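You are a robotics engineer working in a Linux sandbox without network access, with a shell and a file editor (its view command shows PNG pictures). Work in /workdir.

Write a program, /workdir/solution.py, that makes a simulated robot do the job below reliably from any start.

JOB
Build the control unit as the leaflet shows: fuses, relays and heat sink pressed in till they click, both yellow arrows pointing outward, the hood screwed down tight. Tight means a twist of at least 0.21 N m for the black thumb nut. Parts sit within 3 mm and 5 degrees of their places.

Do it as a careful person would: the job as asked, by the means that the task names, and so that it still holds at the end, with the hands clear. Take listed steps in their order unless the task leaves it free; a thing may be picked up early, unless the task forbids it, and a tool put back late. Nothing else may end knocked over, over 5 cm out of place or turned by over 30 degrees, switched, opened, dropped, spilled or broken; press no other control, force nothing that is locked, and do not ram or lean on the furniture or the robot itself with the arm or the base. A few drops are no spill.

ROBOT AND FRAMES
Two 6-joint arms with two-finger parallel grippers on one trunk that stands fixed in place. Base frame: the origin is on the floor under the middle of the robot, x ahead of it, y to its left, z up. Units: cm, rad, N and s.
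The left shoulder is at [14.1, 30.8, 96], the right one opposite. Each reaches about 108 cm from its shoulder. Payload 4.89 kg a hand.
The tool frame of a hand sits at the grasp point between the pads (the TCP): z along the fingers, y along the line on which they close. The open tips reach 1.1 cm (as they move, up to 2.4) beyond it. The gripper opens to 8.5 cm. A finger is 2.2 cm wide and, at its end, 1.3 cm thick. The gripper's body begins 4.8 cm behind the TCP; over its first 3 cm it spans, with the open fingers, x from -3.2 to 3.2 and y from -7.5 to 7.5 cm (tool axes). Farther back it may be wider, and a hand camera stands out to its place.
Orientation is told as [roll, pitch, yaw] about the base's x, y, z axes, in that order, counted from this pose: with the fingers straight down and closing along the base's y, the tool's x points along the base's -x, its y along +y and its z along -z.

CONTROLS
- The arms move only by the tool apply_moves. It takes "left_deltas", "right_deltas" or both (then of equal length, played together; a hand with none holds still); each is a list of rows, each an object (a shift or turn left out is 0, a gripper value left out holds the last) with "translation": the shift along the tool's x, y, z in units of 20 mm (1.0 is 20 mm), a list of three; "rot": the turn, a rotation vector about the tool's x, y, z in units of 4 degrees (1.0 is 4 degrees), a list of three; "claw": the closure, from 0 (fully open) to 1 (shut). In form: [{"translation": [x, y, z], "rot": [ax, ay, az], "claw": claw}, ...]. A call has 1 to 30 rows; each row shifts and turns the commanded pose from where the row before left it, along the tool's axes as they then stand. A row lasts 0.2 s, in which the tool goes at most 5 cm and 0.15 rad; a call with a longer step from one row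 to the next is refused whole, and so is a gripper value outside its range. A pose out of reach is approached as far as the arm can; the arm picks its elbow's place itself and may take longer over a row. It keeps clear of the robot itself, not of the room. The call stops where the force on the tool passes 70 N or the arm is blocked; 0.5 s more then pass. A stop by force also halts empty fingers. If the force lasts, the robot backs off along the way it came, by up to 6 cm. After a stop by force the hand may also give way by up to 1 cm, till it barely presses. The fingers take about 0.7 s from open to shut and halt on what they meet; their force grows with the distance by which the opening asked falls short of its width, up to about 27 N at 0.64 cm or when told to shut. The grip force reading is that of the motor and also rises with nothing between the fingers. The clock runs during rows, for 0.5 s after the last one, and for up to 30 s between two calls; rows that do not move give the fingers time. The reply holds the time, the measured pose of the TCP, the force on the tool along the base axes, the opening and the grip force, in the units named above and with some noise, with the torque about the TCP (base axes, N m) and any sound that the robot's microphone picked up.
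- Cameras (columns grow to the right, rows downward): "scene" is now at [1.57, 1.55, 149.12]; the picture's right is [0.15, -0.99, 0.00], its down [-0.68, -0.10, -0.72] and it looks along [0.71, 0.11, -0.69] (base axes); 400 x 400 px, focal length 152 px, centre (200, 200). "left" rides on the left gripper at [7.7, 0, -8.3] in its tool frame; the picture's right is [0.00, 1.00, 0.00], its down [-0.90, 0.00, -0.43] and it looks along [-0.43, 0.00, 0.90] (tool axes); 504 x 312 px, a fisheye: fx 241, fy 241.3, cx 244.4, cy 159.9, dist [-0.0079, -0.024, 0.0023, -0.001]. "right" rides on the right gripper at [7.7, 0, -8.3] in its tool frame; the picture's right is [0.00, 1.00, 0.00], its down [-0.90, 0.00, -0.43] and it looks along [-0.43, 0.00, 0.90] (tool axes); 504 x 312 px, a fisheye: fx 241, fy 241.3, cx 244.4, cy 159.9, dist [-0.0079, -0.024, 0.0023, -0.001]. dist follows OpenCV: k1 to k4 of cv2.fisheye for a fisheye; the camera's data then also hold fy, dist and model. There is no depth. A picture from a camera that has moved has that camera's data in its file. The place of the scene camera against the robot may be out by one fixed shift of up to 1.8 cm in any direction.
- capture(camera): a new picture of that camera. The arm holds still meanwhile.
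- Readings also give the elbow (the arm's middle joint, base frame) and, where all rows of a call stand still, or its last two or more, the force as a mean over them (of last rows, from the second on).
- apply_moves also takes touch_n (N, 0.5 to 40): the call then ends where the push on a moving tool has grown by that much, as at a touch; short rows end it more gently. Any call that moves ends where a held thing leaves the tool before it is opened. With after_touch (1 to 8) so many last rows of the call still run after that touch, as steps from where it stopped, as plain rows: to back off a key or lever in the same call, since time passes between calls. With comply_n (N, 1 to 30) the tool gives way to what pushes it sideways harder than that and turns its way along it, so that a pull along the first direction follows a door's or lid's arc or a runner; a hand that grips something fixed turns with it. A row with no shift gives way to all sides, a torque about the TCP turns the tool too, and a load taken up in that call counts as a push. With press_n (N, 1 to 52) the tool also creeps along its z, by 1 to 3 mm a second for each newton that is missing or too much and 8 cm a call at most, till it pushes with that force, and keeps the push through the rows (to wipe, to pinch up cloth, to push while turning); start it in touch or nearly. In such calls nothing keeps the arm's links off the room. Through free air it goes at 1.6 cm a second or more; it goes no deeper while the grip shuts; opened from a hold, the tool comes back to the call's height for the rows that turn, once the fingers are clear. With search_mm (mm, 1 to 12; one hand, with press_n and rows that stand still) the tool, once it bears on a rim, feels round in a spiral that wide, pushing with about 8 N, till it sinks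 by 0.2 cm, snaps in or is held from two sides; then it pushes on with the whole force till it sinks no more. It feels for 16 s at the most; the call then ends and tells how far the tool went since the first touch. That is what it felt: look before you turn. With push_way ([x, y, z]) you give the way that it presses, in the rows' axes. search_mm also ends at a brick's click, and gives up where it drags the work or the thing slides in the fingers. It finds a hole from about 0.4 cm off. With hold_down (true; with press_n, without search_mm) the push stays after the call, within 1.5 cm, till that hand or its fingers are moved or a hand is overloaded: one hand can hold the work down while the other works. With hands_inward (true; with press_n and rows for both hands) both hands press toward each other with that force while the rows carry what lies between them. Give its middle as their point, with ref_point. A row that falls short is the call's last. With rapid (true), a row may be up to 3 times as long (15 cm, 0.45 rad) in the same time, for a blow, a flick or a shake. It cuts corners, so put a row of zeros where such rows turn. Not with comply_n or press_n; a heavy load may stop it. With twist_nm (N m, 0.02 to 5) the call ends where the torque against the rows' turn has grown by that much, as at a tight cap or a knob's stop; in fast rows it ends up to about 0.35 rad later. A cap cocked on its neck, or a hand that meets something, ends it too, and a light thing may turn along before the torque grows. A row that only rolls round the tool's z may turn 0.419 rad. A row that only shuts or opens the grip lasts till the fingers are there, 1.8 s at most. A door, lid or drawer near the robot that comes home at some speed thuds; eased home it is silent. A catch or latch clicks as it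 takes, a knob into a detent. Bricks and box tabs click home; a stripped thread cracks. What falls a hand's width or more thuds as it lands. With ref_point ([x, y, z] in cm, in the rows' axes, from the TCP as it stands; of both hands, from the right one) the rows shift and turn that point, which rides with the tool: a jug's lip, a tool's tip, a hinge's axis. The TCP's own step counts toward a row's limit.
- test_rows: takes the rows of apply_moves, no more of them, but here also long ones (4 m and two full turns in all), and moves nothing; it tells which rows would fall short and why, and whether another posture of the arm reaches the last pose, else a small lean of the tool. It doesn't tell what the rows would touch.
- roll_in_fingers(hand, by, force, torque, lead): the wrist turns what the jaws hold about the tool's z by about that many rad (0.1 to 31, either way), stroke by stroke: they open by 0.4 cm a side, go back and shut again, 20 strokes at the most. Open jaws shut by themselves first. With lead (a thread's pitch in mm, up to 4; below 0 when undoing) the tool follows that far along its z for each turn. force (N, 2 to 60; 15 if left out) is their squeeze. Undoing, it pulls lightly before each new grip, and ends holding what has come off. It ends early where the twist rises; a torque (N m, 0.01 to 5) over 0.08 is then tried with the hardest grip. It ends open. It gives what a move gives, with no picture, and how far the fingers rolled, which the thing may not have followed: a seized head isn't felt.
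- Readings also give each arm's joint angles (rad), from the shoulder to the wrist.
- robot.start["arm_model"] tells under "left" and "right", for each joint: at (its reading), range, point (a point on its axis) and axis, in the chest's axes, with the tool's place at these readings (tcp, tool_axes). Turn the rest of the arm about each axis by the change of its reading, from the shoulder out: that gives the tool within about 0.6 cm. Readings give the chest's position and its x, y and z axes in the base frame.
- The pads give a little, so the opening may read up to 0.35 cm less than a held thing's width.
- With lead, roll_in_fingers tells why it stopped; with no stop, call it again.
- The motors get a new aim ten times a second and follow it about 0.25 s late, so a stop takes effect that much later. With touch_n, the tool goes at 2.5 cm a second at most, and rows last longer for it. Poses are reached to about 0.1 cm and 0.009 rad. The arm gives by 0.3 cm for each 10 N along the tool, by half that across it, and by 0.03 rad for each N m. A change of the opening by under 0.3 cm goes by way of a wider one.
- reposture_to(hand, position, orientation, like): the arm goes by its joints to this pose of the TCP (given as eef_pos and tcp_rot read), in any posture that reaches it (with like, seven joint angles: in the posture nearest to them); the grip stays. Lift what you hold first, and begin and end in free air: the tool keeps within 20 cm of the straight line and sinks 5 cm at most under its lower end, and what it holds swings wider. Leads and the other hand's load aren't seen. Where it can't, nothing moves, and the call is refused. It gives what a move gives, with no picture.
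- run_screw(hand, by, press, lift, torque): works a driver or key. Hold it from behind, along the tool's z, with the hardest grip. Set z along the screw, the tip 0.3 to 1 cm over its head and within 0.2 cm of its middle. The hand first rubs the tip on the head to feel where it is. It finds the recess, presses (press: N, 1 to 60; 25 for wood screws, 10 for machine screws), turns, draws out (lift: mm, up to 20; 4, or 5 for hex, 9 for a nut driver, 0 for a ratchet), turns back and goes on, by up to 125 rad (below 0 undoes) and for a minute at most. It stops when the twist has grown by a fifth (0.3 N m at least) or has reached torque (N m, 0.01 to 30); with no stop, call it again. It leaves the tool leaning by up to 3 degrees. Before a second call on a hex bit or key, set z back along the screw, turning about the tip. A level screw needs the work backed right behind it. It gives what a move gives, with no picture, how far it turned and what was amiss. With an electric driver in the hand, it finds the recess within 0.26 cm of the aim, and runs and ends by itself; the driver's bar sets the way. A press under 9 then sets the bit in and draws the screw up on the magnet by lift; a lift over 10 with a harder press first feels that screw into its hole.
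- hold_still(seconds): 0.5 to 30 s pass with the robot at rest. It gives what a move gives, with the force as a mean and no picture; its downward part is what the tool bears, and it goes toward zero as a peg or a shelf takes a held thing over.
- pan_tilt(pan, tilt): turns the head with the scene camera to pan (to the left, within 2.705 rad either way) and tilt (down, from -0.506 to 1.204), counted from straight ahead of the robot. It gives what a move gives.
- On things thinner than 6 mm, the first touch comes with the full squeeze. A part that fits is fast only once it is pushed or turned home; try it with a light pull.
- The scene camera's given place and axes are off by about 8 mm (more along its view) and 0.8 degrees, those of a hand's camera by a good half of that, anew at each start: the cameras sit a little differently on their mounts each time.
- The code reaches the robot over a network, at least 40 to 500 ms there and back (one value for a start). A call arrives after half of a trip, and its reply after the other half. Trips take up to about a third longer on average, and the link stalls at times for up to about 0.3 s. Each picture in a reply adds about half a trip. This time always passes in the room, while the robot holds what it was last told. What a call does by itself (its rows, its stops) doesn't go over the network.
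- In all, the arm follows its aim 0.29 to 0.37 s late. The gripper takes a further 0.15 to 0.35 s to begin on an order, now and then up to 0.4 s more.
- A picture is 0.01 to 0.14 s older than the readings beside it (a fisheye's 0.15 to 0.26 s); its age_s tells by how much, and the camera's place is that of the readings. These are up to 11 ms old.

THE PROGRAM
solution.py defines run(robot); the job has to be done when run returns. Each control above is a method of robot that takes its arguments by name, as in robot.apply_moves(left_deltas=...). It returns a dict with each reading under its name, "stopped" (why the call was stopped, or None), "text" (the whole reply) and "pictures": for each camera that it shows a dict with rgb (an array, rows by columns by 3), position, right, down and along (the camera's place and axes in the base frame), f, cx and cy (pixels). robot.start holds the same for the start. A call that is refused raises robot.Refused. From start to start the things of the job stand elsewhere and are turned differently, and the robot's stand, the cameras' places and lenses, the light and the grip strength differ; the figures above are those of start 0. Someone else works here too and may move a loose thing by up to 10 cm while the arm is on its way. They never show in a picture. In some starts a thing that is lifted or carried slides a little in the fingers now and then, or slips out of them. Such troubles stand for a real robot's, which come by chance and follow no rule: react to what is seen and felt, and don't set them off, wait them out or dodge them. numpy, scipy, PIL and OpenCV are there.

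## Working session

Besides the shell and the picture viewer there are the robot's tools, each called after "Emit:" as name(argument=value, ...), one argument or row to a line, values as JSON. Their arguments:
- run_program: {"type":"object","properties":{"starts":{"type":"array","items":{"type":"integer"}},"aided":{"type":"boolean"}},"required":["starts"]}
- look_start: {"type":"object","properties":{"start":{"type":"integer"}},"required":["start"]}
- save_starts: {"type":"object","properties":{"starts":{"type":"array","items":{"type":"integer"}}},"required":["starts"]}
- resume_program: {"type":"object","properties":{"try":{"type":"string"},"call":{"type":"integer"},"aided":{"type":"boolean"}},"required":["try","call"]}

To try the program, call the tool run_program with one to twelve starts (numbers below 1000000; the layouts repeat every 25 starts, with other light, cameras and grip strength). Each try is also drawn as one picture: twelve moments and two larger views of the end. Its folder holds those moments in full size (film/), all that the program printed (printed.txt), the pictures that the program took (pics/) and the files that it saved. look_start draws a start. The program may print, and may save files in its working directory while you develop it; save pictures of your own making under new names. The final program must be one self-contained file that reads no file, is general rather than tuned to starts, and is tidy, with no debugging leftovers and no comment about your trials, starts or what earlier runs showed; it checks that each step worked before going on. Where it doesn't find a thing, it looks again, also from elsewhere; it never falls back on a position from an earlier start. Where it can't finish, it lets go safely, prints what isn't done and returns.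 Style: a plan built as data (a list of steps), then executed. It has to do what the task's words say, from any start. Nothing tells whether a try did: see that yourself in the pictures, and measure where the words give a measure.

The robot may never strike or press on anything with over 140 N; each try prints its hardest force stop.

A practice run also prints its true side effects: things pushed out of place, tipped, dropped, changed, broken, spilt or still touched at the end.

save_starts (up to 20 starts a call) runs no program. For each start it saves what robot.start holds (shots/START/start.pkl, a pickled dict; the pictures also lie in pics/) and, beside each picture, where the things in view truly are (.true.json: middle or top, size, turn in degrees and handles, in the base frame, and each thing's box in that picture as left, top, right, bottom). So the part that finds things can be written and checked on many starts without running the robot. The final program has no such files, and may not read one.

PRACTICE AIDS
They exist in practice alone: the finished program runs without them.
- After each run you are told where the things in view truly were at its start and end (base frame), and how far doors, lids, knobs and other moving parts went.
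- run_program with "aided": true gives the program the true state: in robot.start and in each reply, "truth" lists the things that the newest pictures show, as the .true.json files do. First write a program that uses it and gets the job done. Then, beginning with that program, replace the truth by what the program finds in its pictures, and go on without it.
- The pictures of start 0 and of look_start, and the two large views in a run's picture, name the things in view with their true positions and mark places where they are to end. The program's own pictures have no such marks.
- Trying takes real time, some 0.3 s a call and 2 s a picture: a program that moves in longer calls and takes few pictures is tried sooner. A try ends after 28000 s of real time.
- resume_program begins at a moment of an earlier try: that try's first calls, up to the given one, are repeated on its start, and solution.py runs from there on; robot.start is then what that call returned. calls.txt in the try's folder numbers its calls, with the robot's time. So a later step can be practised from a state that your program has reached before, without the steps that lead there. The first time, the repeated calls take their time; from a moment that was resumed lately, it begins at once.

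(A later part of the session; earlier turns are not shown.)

```bash
cd /workdir; cat src/d_vision.py src/e_arm.py
```

```text
# ---------------------------------------------------------------- pictures

def camera_frame(picture):
    u, _, v = np.linalg.svd(np.array([picture["right"], picture["down"], picture["along"]]).T)
    return frame(picture["position"], u @ v)


def sample(image, uv):
    return cv2.remap(image, np.ascontiguousarray(uv, np.float32), None, cv2.INTER_LINEAR)


def doubled(normals):
    """These directions with their angles doubled, so that opposite ones count as the same."""
    return np.c_[normals[:, 0] ** 2 - normals[:, 1] ** 2, 2 * normals[:, 0] * normals[:, 1]]


class View:
    """A picture of a hand camera, with the hand's pose and opening when it was taken."""

    def __init__(self, arm, picture):
        self.arm, self.data, self.opening = arm, picture, arm.opening
        self.given = camera_frame(picture)
        self.tool = self.given @ inv(CAMERA_MOUNT)
        self.image = cv2.GaussianBlur(np.asarray(picture["rgb"], np.float32), (0, 0), 0.6)
        self.centre = np.array([picture["cx"], picture["cy"]])
        self.focus = np.array([picture["f"], picture["fy"]])
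        self.colours = None

    @property
    def camera(self):
        return self.given @ self.arm.lens

    def _stretch(self, angle):
        return np.polyval([*self.data["dist"][::-1], 1], angle ** 2)

    def project(self, points, camera=None):
        q = put(inv(self.camera if camera is None else camera), points)
        off_axis = np.maximum(np.hypot(q[..., 0], q[..., 1]), 1e-9)
        angle = np.minimum(np.arctan2(off_axis, q[..., 2]), 1.5)
        return self.centre + self.focus * q[..., :2] * (angle * self._stretch(angle) / off_axis)[..., None]

    def rays(self, uv):
        plane = (np.asarray(uv, float) - self.centre) / self.focus
        angle = bent = np.maximum(np.linalg.norm(plane, axis=-1, keepdims=True), 1e-9)
        for _ in range(6):
            angle = bent / self._stretch(angle)
        return np.concatenate([plane * np.sin(angle) / bent, np.cos(angle)], -1) @ self.camera[:3, :3].T

    def on_level(self, uv, z):
        rays, eye = self.rays(uv), self.camera[:3, 3]
        return eye + rays * (z - eye[2]) / np.minimum(rays[..., 2:], -1e-3)

    def scale(self, point):
        """Pixels to the cm at that point."""
        return self.focus[0] / np.linalg.norm(point - self.camera[:3, 3])

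    def inside(self, uv):
        return (np.linalg.norm(uv - self.centre, axis=-1) < 232) & (uv[..., 1] > 4) & (uv[..., 1] < len(self.image) - 6)

    def hidden(self, points, others=(), grow=0.15):
        """Which points the fingers, made thicker by grow, or other things cover."""
        eye, back = self.camera[:3, 3], inv(self.tool)
        covered = finger_shape(round(self.opening * 10)).hides(put(back, points), put(back, eye), grow)
        rays = (points - eye) / np.linalg.norm(points - eye, axis=1, keepdims=True)
        for thing in others:
            way = thing.place - eye
            passing = ~covered & (way @ way - (rays @ way) ** 2 < thing.shape.extent @ thing.shape.extent)
            if passing.any():
                back = inv(thing.pose)
                covered[passing] = thing.shape.hides(put(back, points[passing]), put(back, eye), -0.02)
        return covered

    def grid(self, step):
        rows, columns = self.image.shape[:2]
        return np.stack(np.meshgrid(np.arange(0, columns, step), np.arange(0, rows, step)), -1) + (step - 1) / 2

    def enlarge(self, mask):
        return cv2.resize(mask.astype(np.uint8), self.image.shape[1::-1], interpolation=cv2.INTER_NEAREST) > 0

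    def directions(self):
        """For each pixel, the doubled angle of the colour gradient, scaled by how surely there is an edge."""
        gx, gy = (cv2.Sobel(self.image, cv2.CV_32F, i, 1 - i, scale=1 / 8) for i in (1, 0))
        xx, yy, xy = (gx * gx).sum(2), (gy * gy).sum(2), (gx * gy).sum(2)
        floor = cv2.GaussianBlur(xx + yy, (0, 0), 2.0) * 0.5 + 20
        return np.dstack([xx - yy, 2 * xy]) / (xx + yy + floor)[..., None]

    def blurred(self):
        return cv2.GaussianBlur(self.directions, (0, 0), 1.0)

    def edges(self):
        return np.linalg.norm(self.directions, axis=2) > 0.4

    def edge_offsets(self, uv, normals, reach):
        """How far along each normal the nearest clear edge lies, and how much to trust it."""
        steps = np.arange(-reach - 1, reach + 1.01, 0.5)
        line = uv[:, None] + normals[:, None] * steps[:, None]
        profile = sum(sample(self.image, line + side * normals[:, None, ::-1] * (1, -1)) for side in (-0.7, 0, 0.7)) / 3
        slope = np.linalg.norm(profile[:, 2:] - profile[:, :-2], axis=2)
        before, peak, after, steps = slope[:, :-2], slope[:, 1:-1], slope[:, 2:], steps[2:-2]
        merit = np.where((peak >= before) & (peak > after), peak * np.exp(-0.5 * (steps / (0.6 * reach)) ** 2), 0)
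        best = np.arange(len(uv)), merit.argmax(1)
        before, peak, after = before[best], peak[best], after[best]
        offsets = steps[best[1]] + 0.25 * (before - after) / np.minimum(before - 2 * peak + after, -1e-6)
        found = merit[best] > 0
        return np.where(found, offsets, 0), np.clip((peak - 3) / 15, 0, 1) * found


def visible_edges(shape, pose, view, others=(), spacing=0.0):
    """The shape's edge points that this view shows, with their pixels and normals in the picture."""
    eye = put(inv(pose), view.camera[:3, 3])
    stride = max(1, int(spacing / shape.gap / view.scale(pose[:3, 3])))
    points, tangents = (part[::stride] for part in shape.edges(eye))
    uv = view.project(put(pose, points))
    along = view.project(put(pose, points + 0.01 * tangents)) - uv
    length = np.linalg.norm(along, axis=1)
    keep = view.inside(uv) & (length > 0.0025 * view.scale(pose[:3, 3]))
    if keep.any():
        keep[keep] = ~shape.hides(points[keep], eye) & ~view.hidden(put(pose, points[keep]), others)
    keep = np.flatnonzero(keep)
    if spacing:
        keep = keep[np.unique(uv[keep] // (0.8 * spacing) @ (1, 1000), return_index=True)[1]]
    return points[keep], uv[keep], along[keep, ::-1] * (1, -1) / length[keep, None]


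def scan(shape, poses, views, reach, others=(), grain=1):
    """Of these poses, each shifted level by up to reach in steps of grain pixels, the best matching one and its match (0 to 1)."""
    pixels = reach * max(view.scale(poses[0][:3, 3]) for view in views)
    tiles = int(pixels / 22) + 1
    count = int(np.ceil(pixels / tiles / grain))
    shifts = np.float32(list(itertools.product(np.arange(-count, count + 1) / max(count, 1) * reach / tiles, repeat=2)))
    middles = (2 * np.arange(tiles) + 1 - tiles) * reach / tiles
    fields = [view.directions if grain == 1 else view.blurred for view in views]
    best = -np.inf, poses[0], 0.0
    for x, y, pose in itertools.product(middles, middles, poses):
        pose = frame((x, y, 0)) @ pose
        total, seen = np.zeros(len(shifts)), 6
        for view, field in zip(views, fields):
            points, uv, normals = visible_edges(shape, pose, view, others, spacing=2.5 * grain)
            if len(points):
                drift = (view.project(put(pose, points) + 0.1 * np.eye(3)[:2, None]) - uv) * 10
                found = sample(field, np.float32(uv) + np.tensordot(shifts, np.float32(drift), 1))
                total += found.reshape(len(shifts), -1) @ np.float32(doubled(normals)).ravel()
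                seen += len(points)
        if total.max() / seen ** 0.5 > best[0]:
            best = total.max() / seen ** 0.5, frame((*shifts[total.argmax()], 0)) @ pose, total.max() / seen
    return best[1:]


def match(shape, pose, views, others=()):
    return scan(shape, [pose], views, 0, others)[1]


def closure(shape, pose, views, others=()):
    """How well the edges match on the worse half of the shape's sides; a chance likeness holds on few sides only."""
    means = []
    for view in views:
        _, uv, normals = visible_edges(shape, pose, view, others, spacing=1.5)
        if len(uv) > 8:
            outward = normals * np.sign(((uv - uv.mean(0)) * normals).sum(1, keepdims=True))
            sides = np.arctan2(*outward.T) // (np.pi / 4)
            fits = (sample(view.directions, uv[None])[0] * doubled(normals)).sum(1)
            means += [fits[sides == side].mean() for side in set(sides) if (sides == side).sum() > 1]
    return np.mean(sorted(means)[:len(means) // 2]) if len(means) > 3 * len(views) else 0.0


def solve(shape, views, model, spread, others=(), reaches=(3, 2, 1.5)):
    """The parameters that lay the shape's edges on the pictures' edges.

    model(x, view) gives the thing's pose and the camera's; spread is how far each parameter may be from zero.
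    """
    spread = np.asarray(spread, float)
    x, free = np.zeros(len(spread)), np.flatnonzero(spread)
    prior = spread[free] ** -2
    for reach in reaches:
        misses, slopes, trusts = [np.zeros(0)], [np.zeros((0, len(free)))], [np.zeros(0)]
        for view in views:
            pose, camera = model(x, view)
            points, uv, normals = visible_edges(shape, view.camera @ inv(camera) @ pose, view, others)
            if len(points):
                offsets, trust = view.edge_offsets(uv, normals, reach)
                varied = [model(x + 1e-4 * np.eye(len(x))[i], view) for i in free]
                slopes.append(np.stack([((view.project(put(T, points), C) - uv) * normals).sum(1) for T, C in varied], 1) / 1e-4)
                misses.append(-offsets)
                trusts.append(trust)
        miss, slope, trust = np.concatenate(misses), np.vstack(slopes), np.concatenate(trusts)
        step = np.zeros(len(free))
        for _ in range(10):
            weight = trust / (1 + ((miss + slope @ step) / max(0.35, reach / 5)) ** 2) ** 1.5 / 0.5 ** 2
            step = -np.linalg.solve(slope.T @ (slope * weight[:, None]) + np.diag(prior), slope.T @ (weight * miss) + prior * x[free])
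        x[free] += step
    return x


def refine(shape, pose, views, spread, others=(), about=None):
    """The pose fitted to the pictures; spread holds for shifts and turns along the axes of the frame about."""
    about = pose if about is None else about
    rest = inv(about) @ pose
    return about @ nudge(solve(shape, views, lambda x, view: (about @ nudge(x) @ rest, view.camera), spread, others)) @ rest


# ---------------------------------------------------------------- the arms

class Trouble(Exception):
    """Something did not go as planned."""


class Missing(Trouble):
    """A part has been sought everywhere in vain."""


GRAIN = np.array([0.1] * 3 + [np.radians(0.5)] * 3)        # the arm follows its aim in steps of this size


class Arm:
    """One arm: its reach, its moves and its camera."""

    def __init__(self, robot, side):
        self.robot, self.side = robot, side
        model = robot.start["arm_model"][side]
        joints = np.array(model["point"]) + robot.start["chest position"]
        axes = np.array(model["axis"])
        tcp = np.array(model["tcp"]) + robot.start["chest position"]
        self.shoulder = joints[0]
        self.span = sum(np.linalg.norm(np.cross(joints[b] - joints[a], axes[1])) for a, b in ((1, 3), (3, 4)))
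        self.sidestep = (joints[5] - joints[0]) @ axes[1]
        self.wrist_link = abs((joints[6] - joints[5]) @ axes[5])
        self.hand_length = abs((tcp - joints[5]) @ axes[6])
        self.lens = np.eye(4)             # the camera's true place against its given one
        self.calibrated = False
        self.bias = np.zeros(6)           # from the readings to the pose that the pictures give
        self.sounds = ""
        self.load = None                  # the thing in the fingers,
        self.hold, self.width = None, 0   # its pose in the tool frame and its width between the pads
        self.note(robot.start)

    def note(self, reply):
        self.reply = reply
        axes = Rotation.from_euler("xyz", reply[self.side + "_tcp_rot"]).as_matrix() @ DOWN
        self.read_pose = frame(reply[self.side + "_eef_pos"], axes)
        self.pose = frame(self.read_pose[:3, 3] + self.bias[:3], turn(self.bias[3:]) @ axes)
        self.opening = reply[self.side + "_gripper_width"]
        self.force = np.array(reply[self.side + "_wrist_force"])
        self.sounds += " " + str(reply.get("heard") or "")
        return reply

    @property
    def load_pose(self):
        return self.pose @ self.hold

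    @property
    def holding(self):
        return self.load is not None and abs(self.opening - self.width) < 0.5

    @property
    def clicked(self):
        return "snap" in self.sounds

    def posture(self, T):
        """The bearing of the arm's plane and the two wrist joints' places for the tool pose T."""
        outer = T[:3, 3] - self.hand_length * T[:3, 2]
        way = outer - self.shoulder
        bearing = np.arctan2(way[1], way[0]) - np.arcsin(np.clip(self.sidestep / np.hypot(way[0], way[1]), -1, 1))
        across = np.r_[unit(bearing + np.pi / 2), 0]
        link = np.cross(T[:3, 2], across)
        return bearing, outer, outer - self.wrist_link * link / np.linalg.norm(link)

    def roll(self, T):
        _, outer, inner = self.posture(T)
        link = (outer - inner) / self.wrist_link
        return np.arctan2(link @ T[:3, 1], -link @ T[:3, 0])

    def stretch(self, T):
        return np.sqrt(max(np.sum((self.posture(T)[2] - self.shoulder) ** 2) - self.sidestep ** 2, 0))

    def spare_reach(self, T):
        """By how many cm the arm could stretch farther than to T; negative where T is out of reach."""
        stretch = self.stretch(T)
        return min(self.span - stretch, stretch - 22, (2.96 - abs(self.roll(T))) * 30)

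    def drawn_in(self, T, least=0.0):
        """T, moved toward the shoulder by at least this much and till it is within reach."""
        inward = np.r_[-unit(self.posture(T)[0]), 0]
        for pull in least + np.arange(60):
            if self.stretch(frame(inward * pull) @ T) < self.span - 0.7:
                break
        return frame(inward * pull) @ T

    def balls(self, T, opening, loaded=False):
        """Balls that stand for the hand, the wrist and what is held, with the tool at T."""
        bearing, outer, inner = self.posture(T)
        housing = inner - np.r_[unit(bearing + np.pi / 2), 0] * self.sidestep
        wrist = [outer + (inner - outer) * f for f in (0, 0.5, 1, 1.25)] + [inner + (housing - inner) * f for f in (0.4, 0.8, 1.25)]
        parts = [(T, hand_balls(round(opening * 10)))] + ([(T @ self.hold, self.load.shape.balls)] if loaded else [])
        return np.vstack([np.c_[put(pose, balls[:, :3]), balls[:, 3]] for pose, balls in parts] + [np.c_[wrist, [5.0] * len(wrist)]])

    def outward(self, place):
        """The bearing along which the arm reaches out to this place."""
        return self.posture(frame(place, DOWN))[0]

    def between(self, start, goal, step, angle=0.13):
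        """Poses along the straight way to goal; the wrist rolls the way round that its range allows."""
        (yaw0, lean0), (yaw1, lean1) = yaw_and_lean(start), yaw_and_lean(goal)
        expected = self.posture(goal)[0] - self.roll(goal) - self.posture(start)[0] + self.roll(start)
        swing = expected + wrap(yaw1 - yaw0 - expected)
        shift = goal[:3, 3] - start[:3, 3]
        count = max(1, int(np.ceil(max(np.linalg.norm(shift) / step, np.hypot(swing, np.linalg.norm(lean1 - lean0)) / angle))))
        return [frame(start[:3, 3] + shift * f, hand_axes(yaw0 + swing * f, lean0 + (lean1 - lean0) * f))
                for f in np.arange(1, count + 1) / count]

    def play(self, rows, **options):
        """Runs rows; tells why they were cut short, or None."""
        for first in range(0, len(rows), 30):
            reply = self.note(self.robot.apply_moves(**{self.side + "_deltas": rows[first:first + 30]}, **options))
            stop = reply["stopped"] or next((key for key in reply if "reach" in key), None)
            if stop and "left the tool" in stop and self.load:
                raise Trouble("the %s has slipped out" % self.load.kind)
            if stop:
                return stop
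        return None

    def move(self, *goals, step=4.0, rest=2, **options):
        rows, last = [], self.pose
        for goal in goals:
            for T in self.between(last, goal, step):
                change = inv(last) @ T
                rows.append({"translation": (change[:3, 3] / 2).tolist(),
                             "rot": (Rotation.from_matrix(change[:3, :3]).as_rotvec(degrees=True) / 4).tolist()})
                last = T
        return self.play(rows + [{} for _ in range(rest)], **options)

    def go(self, *goals, **options):
        """A move that should meet nothing."""
        stop = self.move(*goals, **options)
        if stop:
            raise Trouble(stop)

    def correct(self, pose, goal):
        """Takes pose, which rides with the tool, to goal in whole steps; tells whether it was off."""
        error = pose_error(pose, goal) / GRAIN
        change = np.trunc(error + 0.35 * np.sign(error)) * GRAIN
        if change.any():
            self.go(frame(pose[:3, 3] + change[:3], turn(change[3:]) @ pose[:3, :3]) @ inv(pose) @ self.pose, step=0.5, rest=3)
        return change.any()

    def grip(self, opening):
        self.play([{"claw": float(np.clip(1 - opening / FULL_OPENING, 0, 1))}, {}, {}])

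    def press(self, force):
        """Pushes straight down with this force for a moment."""
        self.play([{} for _ in range(12)], press_n=force, push_way=(-self.pose[2, :3]).tolist())

    def screw(self, angle):
        """Turns the load along a thread; tells how far the fingers rolled, and why they stopped short, or None."""
        reply = self.note(self.robot.roll_in_fingers(hand=self.side, by=angle, force=15, torque=TWIST, lead=np.copysign(10 * PITCH, angle)))
        return reply.get("fingers rolled", 0.0), reply["stopped"]

    def look(self):
        view = View(self, self.robot.capture(camera=self.side)["pictures"][self.side])
        self.bias += 0.3 * (pose_error(self.read_pose, view.tool) - self.bias)
        self.pose = view.tool
        return view
```

```bash
cd /workdir; cat src/f_scene.py
```

```text
# ---------------------------------------------------------------- what lies where

BENCH_HEIGHT = 74.0          # a first guess; the calibration measures it
FUSE_ON_REST = 1.26

# How a thing shows on the mat: its colour, the least and greatest patch of it in cm2, the height of that patch's middle,
# the pixels to the cm that it takes to tell it, and the least edge match. Large things come first.
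Sign = collections.namedtuple("Sign", "colour least most height scale match")

SIGNS = {
    "chassis": Sign("grey", 120, 420, 0.6, 3.5, 0.33),
    "hood": Sign("smoke", 110, 520, 4.0, 3.5, 0.28),
    "board": Sign("green", 50, 200, 0.2, 3.5, 0.33),
    "rest": Sign("grey", 30, 90, 0.2, 3.5, 0.33),
    "inlet": Sign("blue", 4, 30, 1.9, 4.0, 0.38),
    "relay": Sign("orange", 2.5, 17, 1.4, 4.0, 0.38),
    "fan": Sign("black", 4, 40, 2.7, 4.5, 0.42),
    "nut": Sign("black", 2.5, 12, 1.3, 4.0, 0.42),
    "fuse": Sign("white", 1.0, 5.5, 0.9, 7.5, 0.29),
    "sink": Sign("metal", 2.5, 18, 1.8, 8.0, 0.42),
    "spacer": Sign("white", 0.25, 3.2, 1.0, 6.0, 0.28),
}
LARGE = ("chassis", "hood", "board", "rest")
STRAY_MATCH = 0.27           # the least edge match for a part that may lie anyhow


def tint_of(image):
    """How much greener than red, and than blue, each pixel is (logarithms)."""
    logs = np.log(image + 8)
    return logs[..., 1:2] - logs[..., [0, 2]]


def patches(mask, close=3):
    closed = cv2.morphologyEx(mask.astype(np.uint8), cv2.MORPH_CLOSE, np.ones((close, close)))
    count, labels, stats, middles = cv2.connectedComponentsWithStats(closed)
    return [(stats[i, cv2.CC_STAT_AREA], middles[i], labels, i) for i in range(1, count) if stats[i, cv2.CC_STAT_AREA] > 3]


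def rectangle_of(points, z):
    """The frame (x along it, y away from the robot) and the size of the least rectangle round these points."""
    middle, size, angle = cv2.minAreaRect(points[:, :2].astype(np.float32))
    yaw = np.radians(angle) + (np.pi / 2 if size[0] < size[1] else 0)
    return flat(*middle, z, yaw if unit(yaw + np.pi / 2) @ middle > 0 else yaw + np.pi), np.sort(size)[::-1]


def find_bench(picture):
    """The green mat as the scene camera shows it, or None."""
    image = cv2.GaussianBlur(np.asarray(picture["rgb"], np.float32), (0, 0), 1.0)
    rows, columns = np.indices(image.shape[:2])
    camera = camera_frame(picture)
    rays = np.dstack([columns - picture["cx"], rows - picture["cy"], np.full(rows.shape, picture["f"])]) @ camera[:3, :3].T
    ground = camera[:2, 3] + rays[..., :2] * (BENCH_HEIGHT - camera[2, 3]) / np.minimum(rays[..., 2:], -0.1)
    near = (np.linalg.norm(ground, axis=2) < 160) & (image[..., 1] > 50)
    tint = tint_of(image)
    tint -= np.median(tint[near], 0)
    green = near & (tint @ (1, 0.7) > 0.12) & (tint[..., 0] > 0.05) & (tint[..., 1] > -0.01)
    if green.sum() < 800:
        return None
    mat = near & (np.linalg.norm(tint - np.median(tint[green], 0), axis=2) < 0.075)
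    pieces = patches(cv2.morphologyEx(mat.astype(np.uint8), cv2.MORPH_OPEN, np.ones((3, 3))), 1)
    largest = max([area for area, *_ in pieces], default=0)
    if largest < 500:
        return None
    return rectangle_of(ground[np.isin(pieces[0][2], [i for area, _, _, i in pieces if area > 0.08 * largest])], BENCH_HEIGHT)


def silhouette(view, thing, grow=0):
    points = thing.shape.edges(put(inv(thing.pose), view.camera[:3, 3]))[0]
    mask = np.zeros(view.image.shape[:2], np.uint8)
    cv2.fillConvexPoly(mask, cv2.convexHull(np.round(view.project(put(thing.pose, points))).astype(np.int32)), 1)
    return cv2.dilate(mask, np.ones((2 * grow + 1, 2 * grow + 1))) > 0


def arrow_way(view, thing):
    """Above zero where the yellow arrow on top points along the thing's x, below zero where against it, else 0."""
    x, y = np.meshgrid(np.linspace(-1, 1, 41) * thing.shape.extent[0], np.linspace(-1.2, 1.2, 25))
    points = put(thing.pose, np.stack([x, y, np.full(x.shape, thing.shape.extent[2])], -1))
    colour = np.log(sample(view.image, view.project(points)) + 8)
    warmth = colour[..., 0] - colour[..., 2]
    yellow = warmth > (np.percentile(warmth, 97) + max(np.percentile(warmth, 30), 0)) / 2
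    if np.percentile(warmth, 97) < 0.4 or view.hidden(points[yellow], ()).any():
        return 0
    off = x[yellow] - x[yellow].mean()
    skew = (off ** 3).mean() / (off ** 2).mean() ** 1.5
    return skew if abs(skew) > 0.15 else 0


class Scene:
    """The bench and the things on it, as far as the pictures have shown them."""

    def __init__(self, bench, size):
        self.bench, self.size = bench, size
        self.level = BENCH_HEIGHT
        self.things = []
        self.last_seen = {}           # for each kind, where one was lost from sight

    def all(self, kind):
        return [thing for thing in self.things if thing.kind == kind]

    def loose(self, kind):
        return [thing for thing in self.all(kind) if not thing.fitted]

    def lacks(self, kind):
        if ALLSPOTS and SPY.tag == "search": return True  #D
        return len(self.all(kind)) < STOCK[kind]

    def surest(self, kind):
        """The loose things of this kind, less the doubtful ones where there are too many."""
        spare = max(0, len(self.all(kind)) - STOCK[kind])
        return sorted(self.loose(kind), key=lambda thing: thing.evidence)[spare:]

    def forget(self, thing):
        self.things.remove(thing)
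        self.last_seen[thing.kind] = thing.place

    def near(self, thing, distance=25):
        return [other for other in self.things if other is not thing and np.linalg.norm(other.place - thing.place) < distance]

    def inside_bench(self, points):
        """How far these points lie inside the mat's edges."""
        return (self.size / 2 - np.abs(put(inv(self.bench), points)[..., :2])).min(-1)

    def before_wall(self, points):
        """How far these points lie short of the back of the bench."""
        return self.size[1] / 2 - 4 - put(inv(self.bench), points)[..., 1]

    def clearance(self, balls, ignore=()):
        """The least gap between these balls and any thing or the wall; the mat itself is left to the caller."""
        middles, radii = balls[:, :3], balls[:, 3]
        gap = (self.before_wall(middles) - radii).min()
        for thing in self.things:
            if thing not in ignore:
                local = put(inv(thing.pose), middles)
                close = np.linalg.norm(np.maximum(np.abs(local) - thing.shape.extent, 0), axis=1) - radii < min(gap, 4)
                if close.any():
                    gap = min(gap, (thing.shape.distance(local[close]) - radii[close]).min())
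        return min(gap, 4)

    def spots(self, covers):
        """Points spread over the mat, but for those under things of these kinds."""
        lines = [np.linspace(2 - half, half - 2, int(half / 2)) for half in self.size / 2]
        points = put(self.bench, [(x, y, 0) for x, y in itertools.product(*lines)])
        covering = [thing for thing in self.things if thing.kind in covers]
        return np.array([(*point[:2], self.deck(point) + 1) for point in points if not any(thing.covers(point) for thing in covering)])

    def deck(self, point, margin=0.0):
        """The height at which something that falls at this point comes to rest."""
        return max([self.level] + [thing.place[2] + DECKS[thing.kind] for thing in self.things
                                   if thing.kind in DECKS and thing.covers(point, margin)])

    def decks(self, point):
        return {self.deck(point, -1.5), self.deck(point, 1.5)}

    def shown(self, points, view, distance):
        """Which of these points the picture shows well, from no farther than this."""
        uv = view.project(points)
        return ((np.linalg.norm(points - view.camera[:3, 3], axis=1) < distance) & (np.abs(uv - view.centre) < (190, 135)).all(1)
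                & ~view.hidden(points, self.things, 1.0))

    def set_level(self, level):
        for thing in self.things:
            thing.pose, thing.detail = raised(thing.pose, level - self.level), 0
        self.level = level

    def colours(self, view):
        """Masks of the colours that matter, judged against the mat in the same picture."""
        if view.colours is None:
            grid = view.grid(3)
            ground = view.on_level(grid, self.level)
            clear = view.inside(grid) & (view.focus[0] / np.linalg.norm(ground - view.camera[:3, 3], axis=2) > 3.2)
            clear &= ~view.hidden(ground.reshape(-1, 3), (), 0.3).reshape(clear.shape)
            inward = self.inside_bench(ground)
            within, around = view.enlarge(clear & (inward > 0.5)), view.enlarge(clear & (inward > -3))
            tint, light = tint_of(view.image), np.log(view.image + 8).mean(2)
            greenness = tint @ (1, 0.7)
            mat = within & (greenness > 0.1) & (greenness < 0.5) & (view.image[..., 1] > 60)
            if mat.sum() < 500:
                view.colours = collections.defaultdict(lambda: np.zeros_like(mat))
                return view.colours
            usual = np.median(tint[mat & (greenness >= np.median(greenness[mat]))], 0)
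            for _ in range(3):
                mat = view.enlarge(clear & (inward > -8)) & (np.linalg.norm(tint - usual, axis=2) < 0.06) & (view.image[..., 1] > 50)
                usual = np.median(tint[mat], 0)
            red, blue = np.moveaxis(usual - tint, 2, 0)
            share = mat.astype(np.float32)
            light -= ((cv2.GaussianBlur(light * share, (0, 0), 10) + 1e-3 * np.median(light[mat]))
                      / (cv2.GaussianBlur(share, (0, 0), 10) + 1e-3))
            grey = (red > 0.075) & (red < 0.26) & (blue > -0.12) & (blue < 0.22)
            yellow = (red > 0.12) & (red < 0.42) & (blue < -0.3)
            view.colours = {
                "seen": around,
                "mat": mat & (np.abs(light) < 0.3),
                "grey": within & (grey | yellow),
                "metal": within & (red > -0.05) & (red < 0.26) & ((red > 0.05) | (light < -0.2)),
                "white": around & grey & (light > 0.07),
                "black": around & ((light < -0.55) & (red > -0.07) | (light < -0.35) & (red > 0.075)) & (np.abs(blue) < 0.3),
                "smoke": around & (np.abs(red) < 0.075) & (blue > 0.05) & (blue < 0.22),
                "green": around & (red < -0.1) & (blue < -0.02),
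                "blue": around & (blue > 0.33),
                "orange": around & (red > 0.4) & (blue < -0.25),
                "warm": (red > 0.12) & (blue < -0.2),
            }
        return view.colours

    def measure_bench(self, views):
        """Sets the mat's near edge and its ends by the hand cameras' pictures."""
        ground = [view.on_level(np.argwhere(cv2.erode(self.colours(view)["mat"].astype(np.uint8), np.ones((5, 5))))[::7, ::-1], self.level)
                  for view in views]
        ground = put(inv(self.bench), np.vstack(ground))
        if len(ground) > 1000:
            low, high = np.percentile(ground[:, :2], (0.02, 99.98), axis=0)
            high[1] = self.size[1] / 2
            self.bench, self.size = self.bench @ flat(*(low + high) / 2, 0), high - low + (1, 0)
        for view in views:
            view.colours = None

    def find_leaflet(self, views):
        """Seeks the leaflet's outline all along the back of the bench."""
        shape, (length, depth) = SHAPES["leaflet"], self.size / 2
        places = itertools.product(np.arange(24 - length, length - 20, 7), depth - np.array([16, 23, 30]))
        poses = [self.bench @ flat(x, y, 0, angle) for x, y in places for angle in np.arange(-0.15, 0.16, 0.025)]
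        pose = refine(shape, scan(shape, poses, views, 3.5)[0], views, (1, 1, 0, 0, 0, 0.05))
        if match(shape, pose, views) > 0.35:
            self.things.append(Thing("leaflet", pose))

    def locate(self, thing, views, reach, swing, others, grain=1):
        """The best matching of the poses within this reach and this turn of the known one."""
        step = 1.5 * grain / (max(view.scale(thing.place) for view in views) * np.hypot(*thing.shape.extent[:2]))
        count = int(np.ceil(min(swing, thing.period / 2) / step))
        return scan(thing.shape, turned(thing.pose, np.arange(-count, count + 1) * step), views, reach, others, grain)[0]

    def track(self, thing, views, reach, swing=0.0, others=None):
        """The pose near the known one that fits these pictures best, and how well."""
        others = self.near(thing) if others is None else others
        pose = self.locate(thing, views, reach, swing, others)
        pose = refine(thing.shape, pose, views, (0.3, 0.3, 0, 0, 0, 0.05 if thing.period else 0), others)
        if thing.kind in ARROWED and thing.lie == UPRIGHT and views[0].scale(thing.place) > 9 and arrow_way(views[0], thing.at(pose)) < 0:
            pose = pose @ flat(0, 0, 0, np.pi)
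        return pose, match(thing.shape, pose, views, others)

    def shift_unit(self, change):
        for thing in self.things:
            if thing.fitted:
                thing.pose = change @ thing.pose

    def share_in_view(self, thing, view, others):
        corners = put(thing.pose, thing.shape.points[::max(1, len(thing.shape.points) // 40)])
        return np.mean(view.inside(view.project(corners)) & ~view.hidden(corners, others))

    def resting_height(self, kind, place):
        if kind != "fuse":
            return self.level
        on_rest = any((np.abs(put(inv(rest.pose), place)[:2]) < rest.shape.extent[:2]).all() for rest in self.all("rest"))
        return self.level + (FUSE_ON_REST if on_rest else 0.5)

    def review(self, thing, view, others):
        """Checks a known thing against a picture: measures it anew, or forgets it where it is gone."""
        scale, sign = view.scale(thing.place), SIGNS[thing.kind]
        if scale < sign.scale or self.share_in_view(thing, view, others) < 0.75:
            return
        pose, quality = self.track(thing, [view], *((0.5, 0.04) if thing.detail > 7 else (1.3, 0.1)), others)
        colours, telling = self.colours(view), scale > min(thing.detail, 8)
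        patch = silhouette(view, thing.at(pose)) & colours["seen"]
        bare = (colours["mat"] & patch).sum() > 0.85 * patch.sum() > 0
        if quality > (1 if bare else 0.85) * sign.match:
            thing.evidence = max(thing.evidence, quality)
            if telling:
                thing.pose, thing.detail = pose, scale
        elif telling or bare:
            self.forget(thing)

    def discover(self, kind, view, larger):
        """Tries each patch of the kind's colour that no known thing explains."""
        sign, colours = SIGNS[kind], self.colours(view)
        free, large = colours[sign.colour].copy(), kind in LARGE
        for thing in larger + self.all(kind):
            if free.any() and (kind, thing.kind) != ("fuse", "rest"):
                free &= ~silhouette(view, thing, 3)
        for area, middle, labels, index in patches(free, 7 if large else 3):
            place = view.on_level(middle, self.level + sign.height)
            scale = view.scale(place)
            if scale < sign.scale or not sign.least < area / scale ** 2 < sign.most:
                continue
            thing = Thing(kind, flat(*place[:2], self.resting_height(kind, place)))
            if large:
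                outline = rectangle_of(view.on_level(np.argwhere(labels == index)[:, ::-1], place[2]), self.level)[0]
                starts = turned(outline, np.arange(0, thing.period, np.pi) + (np.pi / 2 if kind == "rest" else 0))
                tries = [self.track(thing.at(start), [view], 3.0, 0.25, larger) for start in starts]
            else:
                tries = [self.track(thing, [view], 0.4 + 0.3 * sign.height, np.pi, larger)]
            thing.pose, thing.evidence = max(tries, key=lambda result: result[1])
            patch, thing.detail = silhouette(view, thing, 1), scale
            inner = ((labels == index) & patch).sum()
            filled = inner > 0.65 * area and inner > (0.2 if sign.colour in ("white", "metal") else 0.35) * patch.sum()
            if thing.evidence > sign.match and filled and (kind not in ARROWED or (colours["warm"] & patch).any()):
                self.add(thing, larger)

    def add(self, thing, larger):
        """Enters a new thing, unless a better known one of the same or a larger kind stands there."""
        for other in self.things[:]:
            if (thing.kind, other.kind) != ("fuse", "rest") and not other.fitted and (other.covers(thing.place) or thing.covers(other.place)):
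                if other in larger or other.kind == thing.kind:
                    return
                self.things.remove(other)
        self.things.append(thing)

    def notice(self, views, kinds=SIGNS):
        """Brings the list of things up to date with these pictures."""
        larger = [thing for thing in self.things if thing.fitted or thing.kind not in SIGNS]
        for kind in kinds:
            for view in views:
                for thing in self.loose(kind):
                    self.review(thing, view, larger)
                if kind not in LARGE or not self.all(kind):
                    self.discover(kind, view, larger)
            larger += self.loose(kind)

    # ------------------------------------------------------------ parts that have gone astray

    def wipe_known(self, view):
        """Takes the edges of the known things out of the view."""
        known, opaque = np.zeros_like(view.directions), [thing for thing in self.things if thing.kind != "hood"]
        for thing in self.things:
            _, uv, normals = visible_edges(thing.shape, thing.pose, view, [other for other in opaque if other is not thing])
            for pixel, direction in zip(np.round(uv).astype(int).tolist(), doubled(normals).tolist()):
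                cv2.circle(known, pixel, 3, direction, -1)
        wiped = (known * view.directions).sum(2) > 0.4 * np.linalg.norm(view.directions, axis=2)
        for leaflet in self.all("leaflet"):
            wiped |= silhouette(view, leaflet)
        view.directions[wiped] = 0
        return view

    def guesses(self, kind, views, place, reach, others=(), propped=False):
        """For each way in which such a part can lie, the one near place that fits the pictures best."""
        things = [Thing(kind, flat(*place), lie) for lie in [UPRIGHT] + TOPPLED.get(kind, [])]
        for thing in things:
            thing.pose = raised(thing.pose, -thing.shape.bottom)
            thing.pose = self.locate(thing, views, reach, np.pi, others, 2.5)
            thing.pose = self.track(thing, views, 0.15, 0.08, others)[0]
            for _ in range(2 * propped):
                thing.pose = refine(thing.shape, thing.pose, views, (0.3, 0.3, 0.3, 0.15 * (kind != "fuse"), 0.15, 0.1), others)
            thing.evidence = (match(thing.shape, thing.pose, views, others) + closure(thing.shape, thing.pose, views, others)) / 2
        return things

    def hinted(self, kind, view, place):
        """Whether the picture shows unknown edges and this kind's colour around the place."""
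        sign, size = SIGNS[kind], SHAPES[kind].extent.max()
        scale, uv = view.scale(place), view.project(place + (0, 0, 0.5))
        (left, top), (right, bottom) = np.maximum(uv + np.c_[[-1, 1]] * scale * (1.5 + size / 2), 0).astype(int)
        window = np.s_[top:bottom, left:right]
        return (scale > 7 and view.inside(uv) and view.edges[window].sum() > 3 * size * scale
                and self.colours(view)[sign.colour][window].sum() > 0.5 * sign.least * scale ** 2)

    def ledges(self, point, reach):
        """Places on and beside the large things all round this point, where a fallen part could lie."""
        points = [point + (x, y, 0) for x, y in itertools.product(np.arange(-reach, reach + 1, 3), repeat=2)]
        return [np.array([*point[:2], z]) for point in points if self.deck(point, 2) > self.level for z in self.decks(point)]

    def blots(self, kind, view):
        """Places on the bare mat where the picture shows something of this kind's size and colour."""
        sign, colours, places = SIGNS[kind], self.colours(view), []
        bare = np.logical_and.reduce([colours["seen"]] + [~silhouette(view, thing, 2) for thing in self.things])
        for _, middle, labels, index in patches(view.edges & bare, 7):
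            hull = cv2.convexHull(np.int32(np.argwhere(labels == index)[:, ::-1]))
            patch, place = cv2.fillConvexPoly(np.zeros(bare.shape, np.uint8), hull, 1) > 0, view.on_level(middle, self.level + 0.7)
            if (2 * sign.least < patch.sum() / view.scale(place) ** 2 < 2 * sign.most and colours[sign.colour][patch].mean() > 0.15
                    and self.inside_bench(place) > 0):
                places.append(place - (0, 0, 0.7))
        return places

    def strays(self, kind, views, places):
        """What may be an unknown part of this kind at these places; the likeliest first."""
        found = [thing for place in places if sum(self.hinted(kind, view, place) for view in views) > len(views) / 2.5
                 for thing in self.guesses(kind, views, place, 1.7) if thing.evidence > 0.6 * STRAY_MATCH]
        return sorted(found, key=lambda thing: -thing.evidence)

    def identify(self, kind, views, place):
        """The part that pictures from several sides show near place, lying flat or propped up on something, or None."""
        others, decks = [thing for thing in self.things if thing.covers(place, 4)], self.decks(place)
        lying = [thing for z in decks for thing in self.guesses(kind, views, (*place[:2], z), 1.2, others)]
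        propped = [thing for z in decks for lift in (0.3, 0.8, 1.3) for thing in self.guesses(kind, views, (*place[:2], z + lift), 1.2, others, True)]
        best = max(lying + propped, key=lambda thing: thing.evidence - 0.05 * (thing in propped))
        log("identify", ["%s %.2f" % (np.round(t.lie, 1), t.evidence) for t in lying], ["%.2f" % t.evidence for t in propped], best.place, best.lie, slant(best.pose), fell(kind, place))  #D
        best.detail = views[0].scale(best.place)
        return best if best.evidence > STRAY_MATCH else None
```

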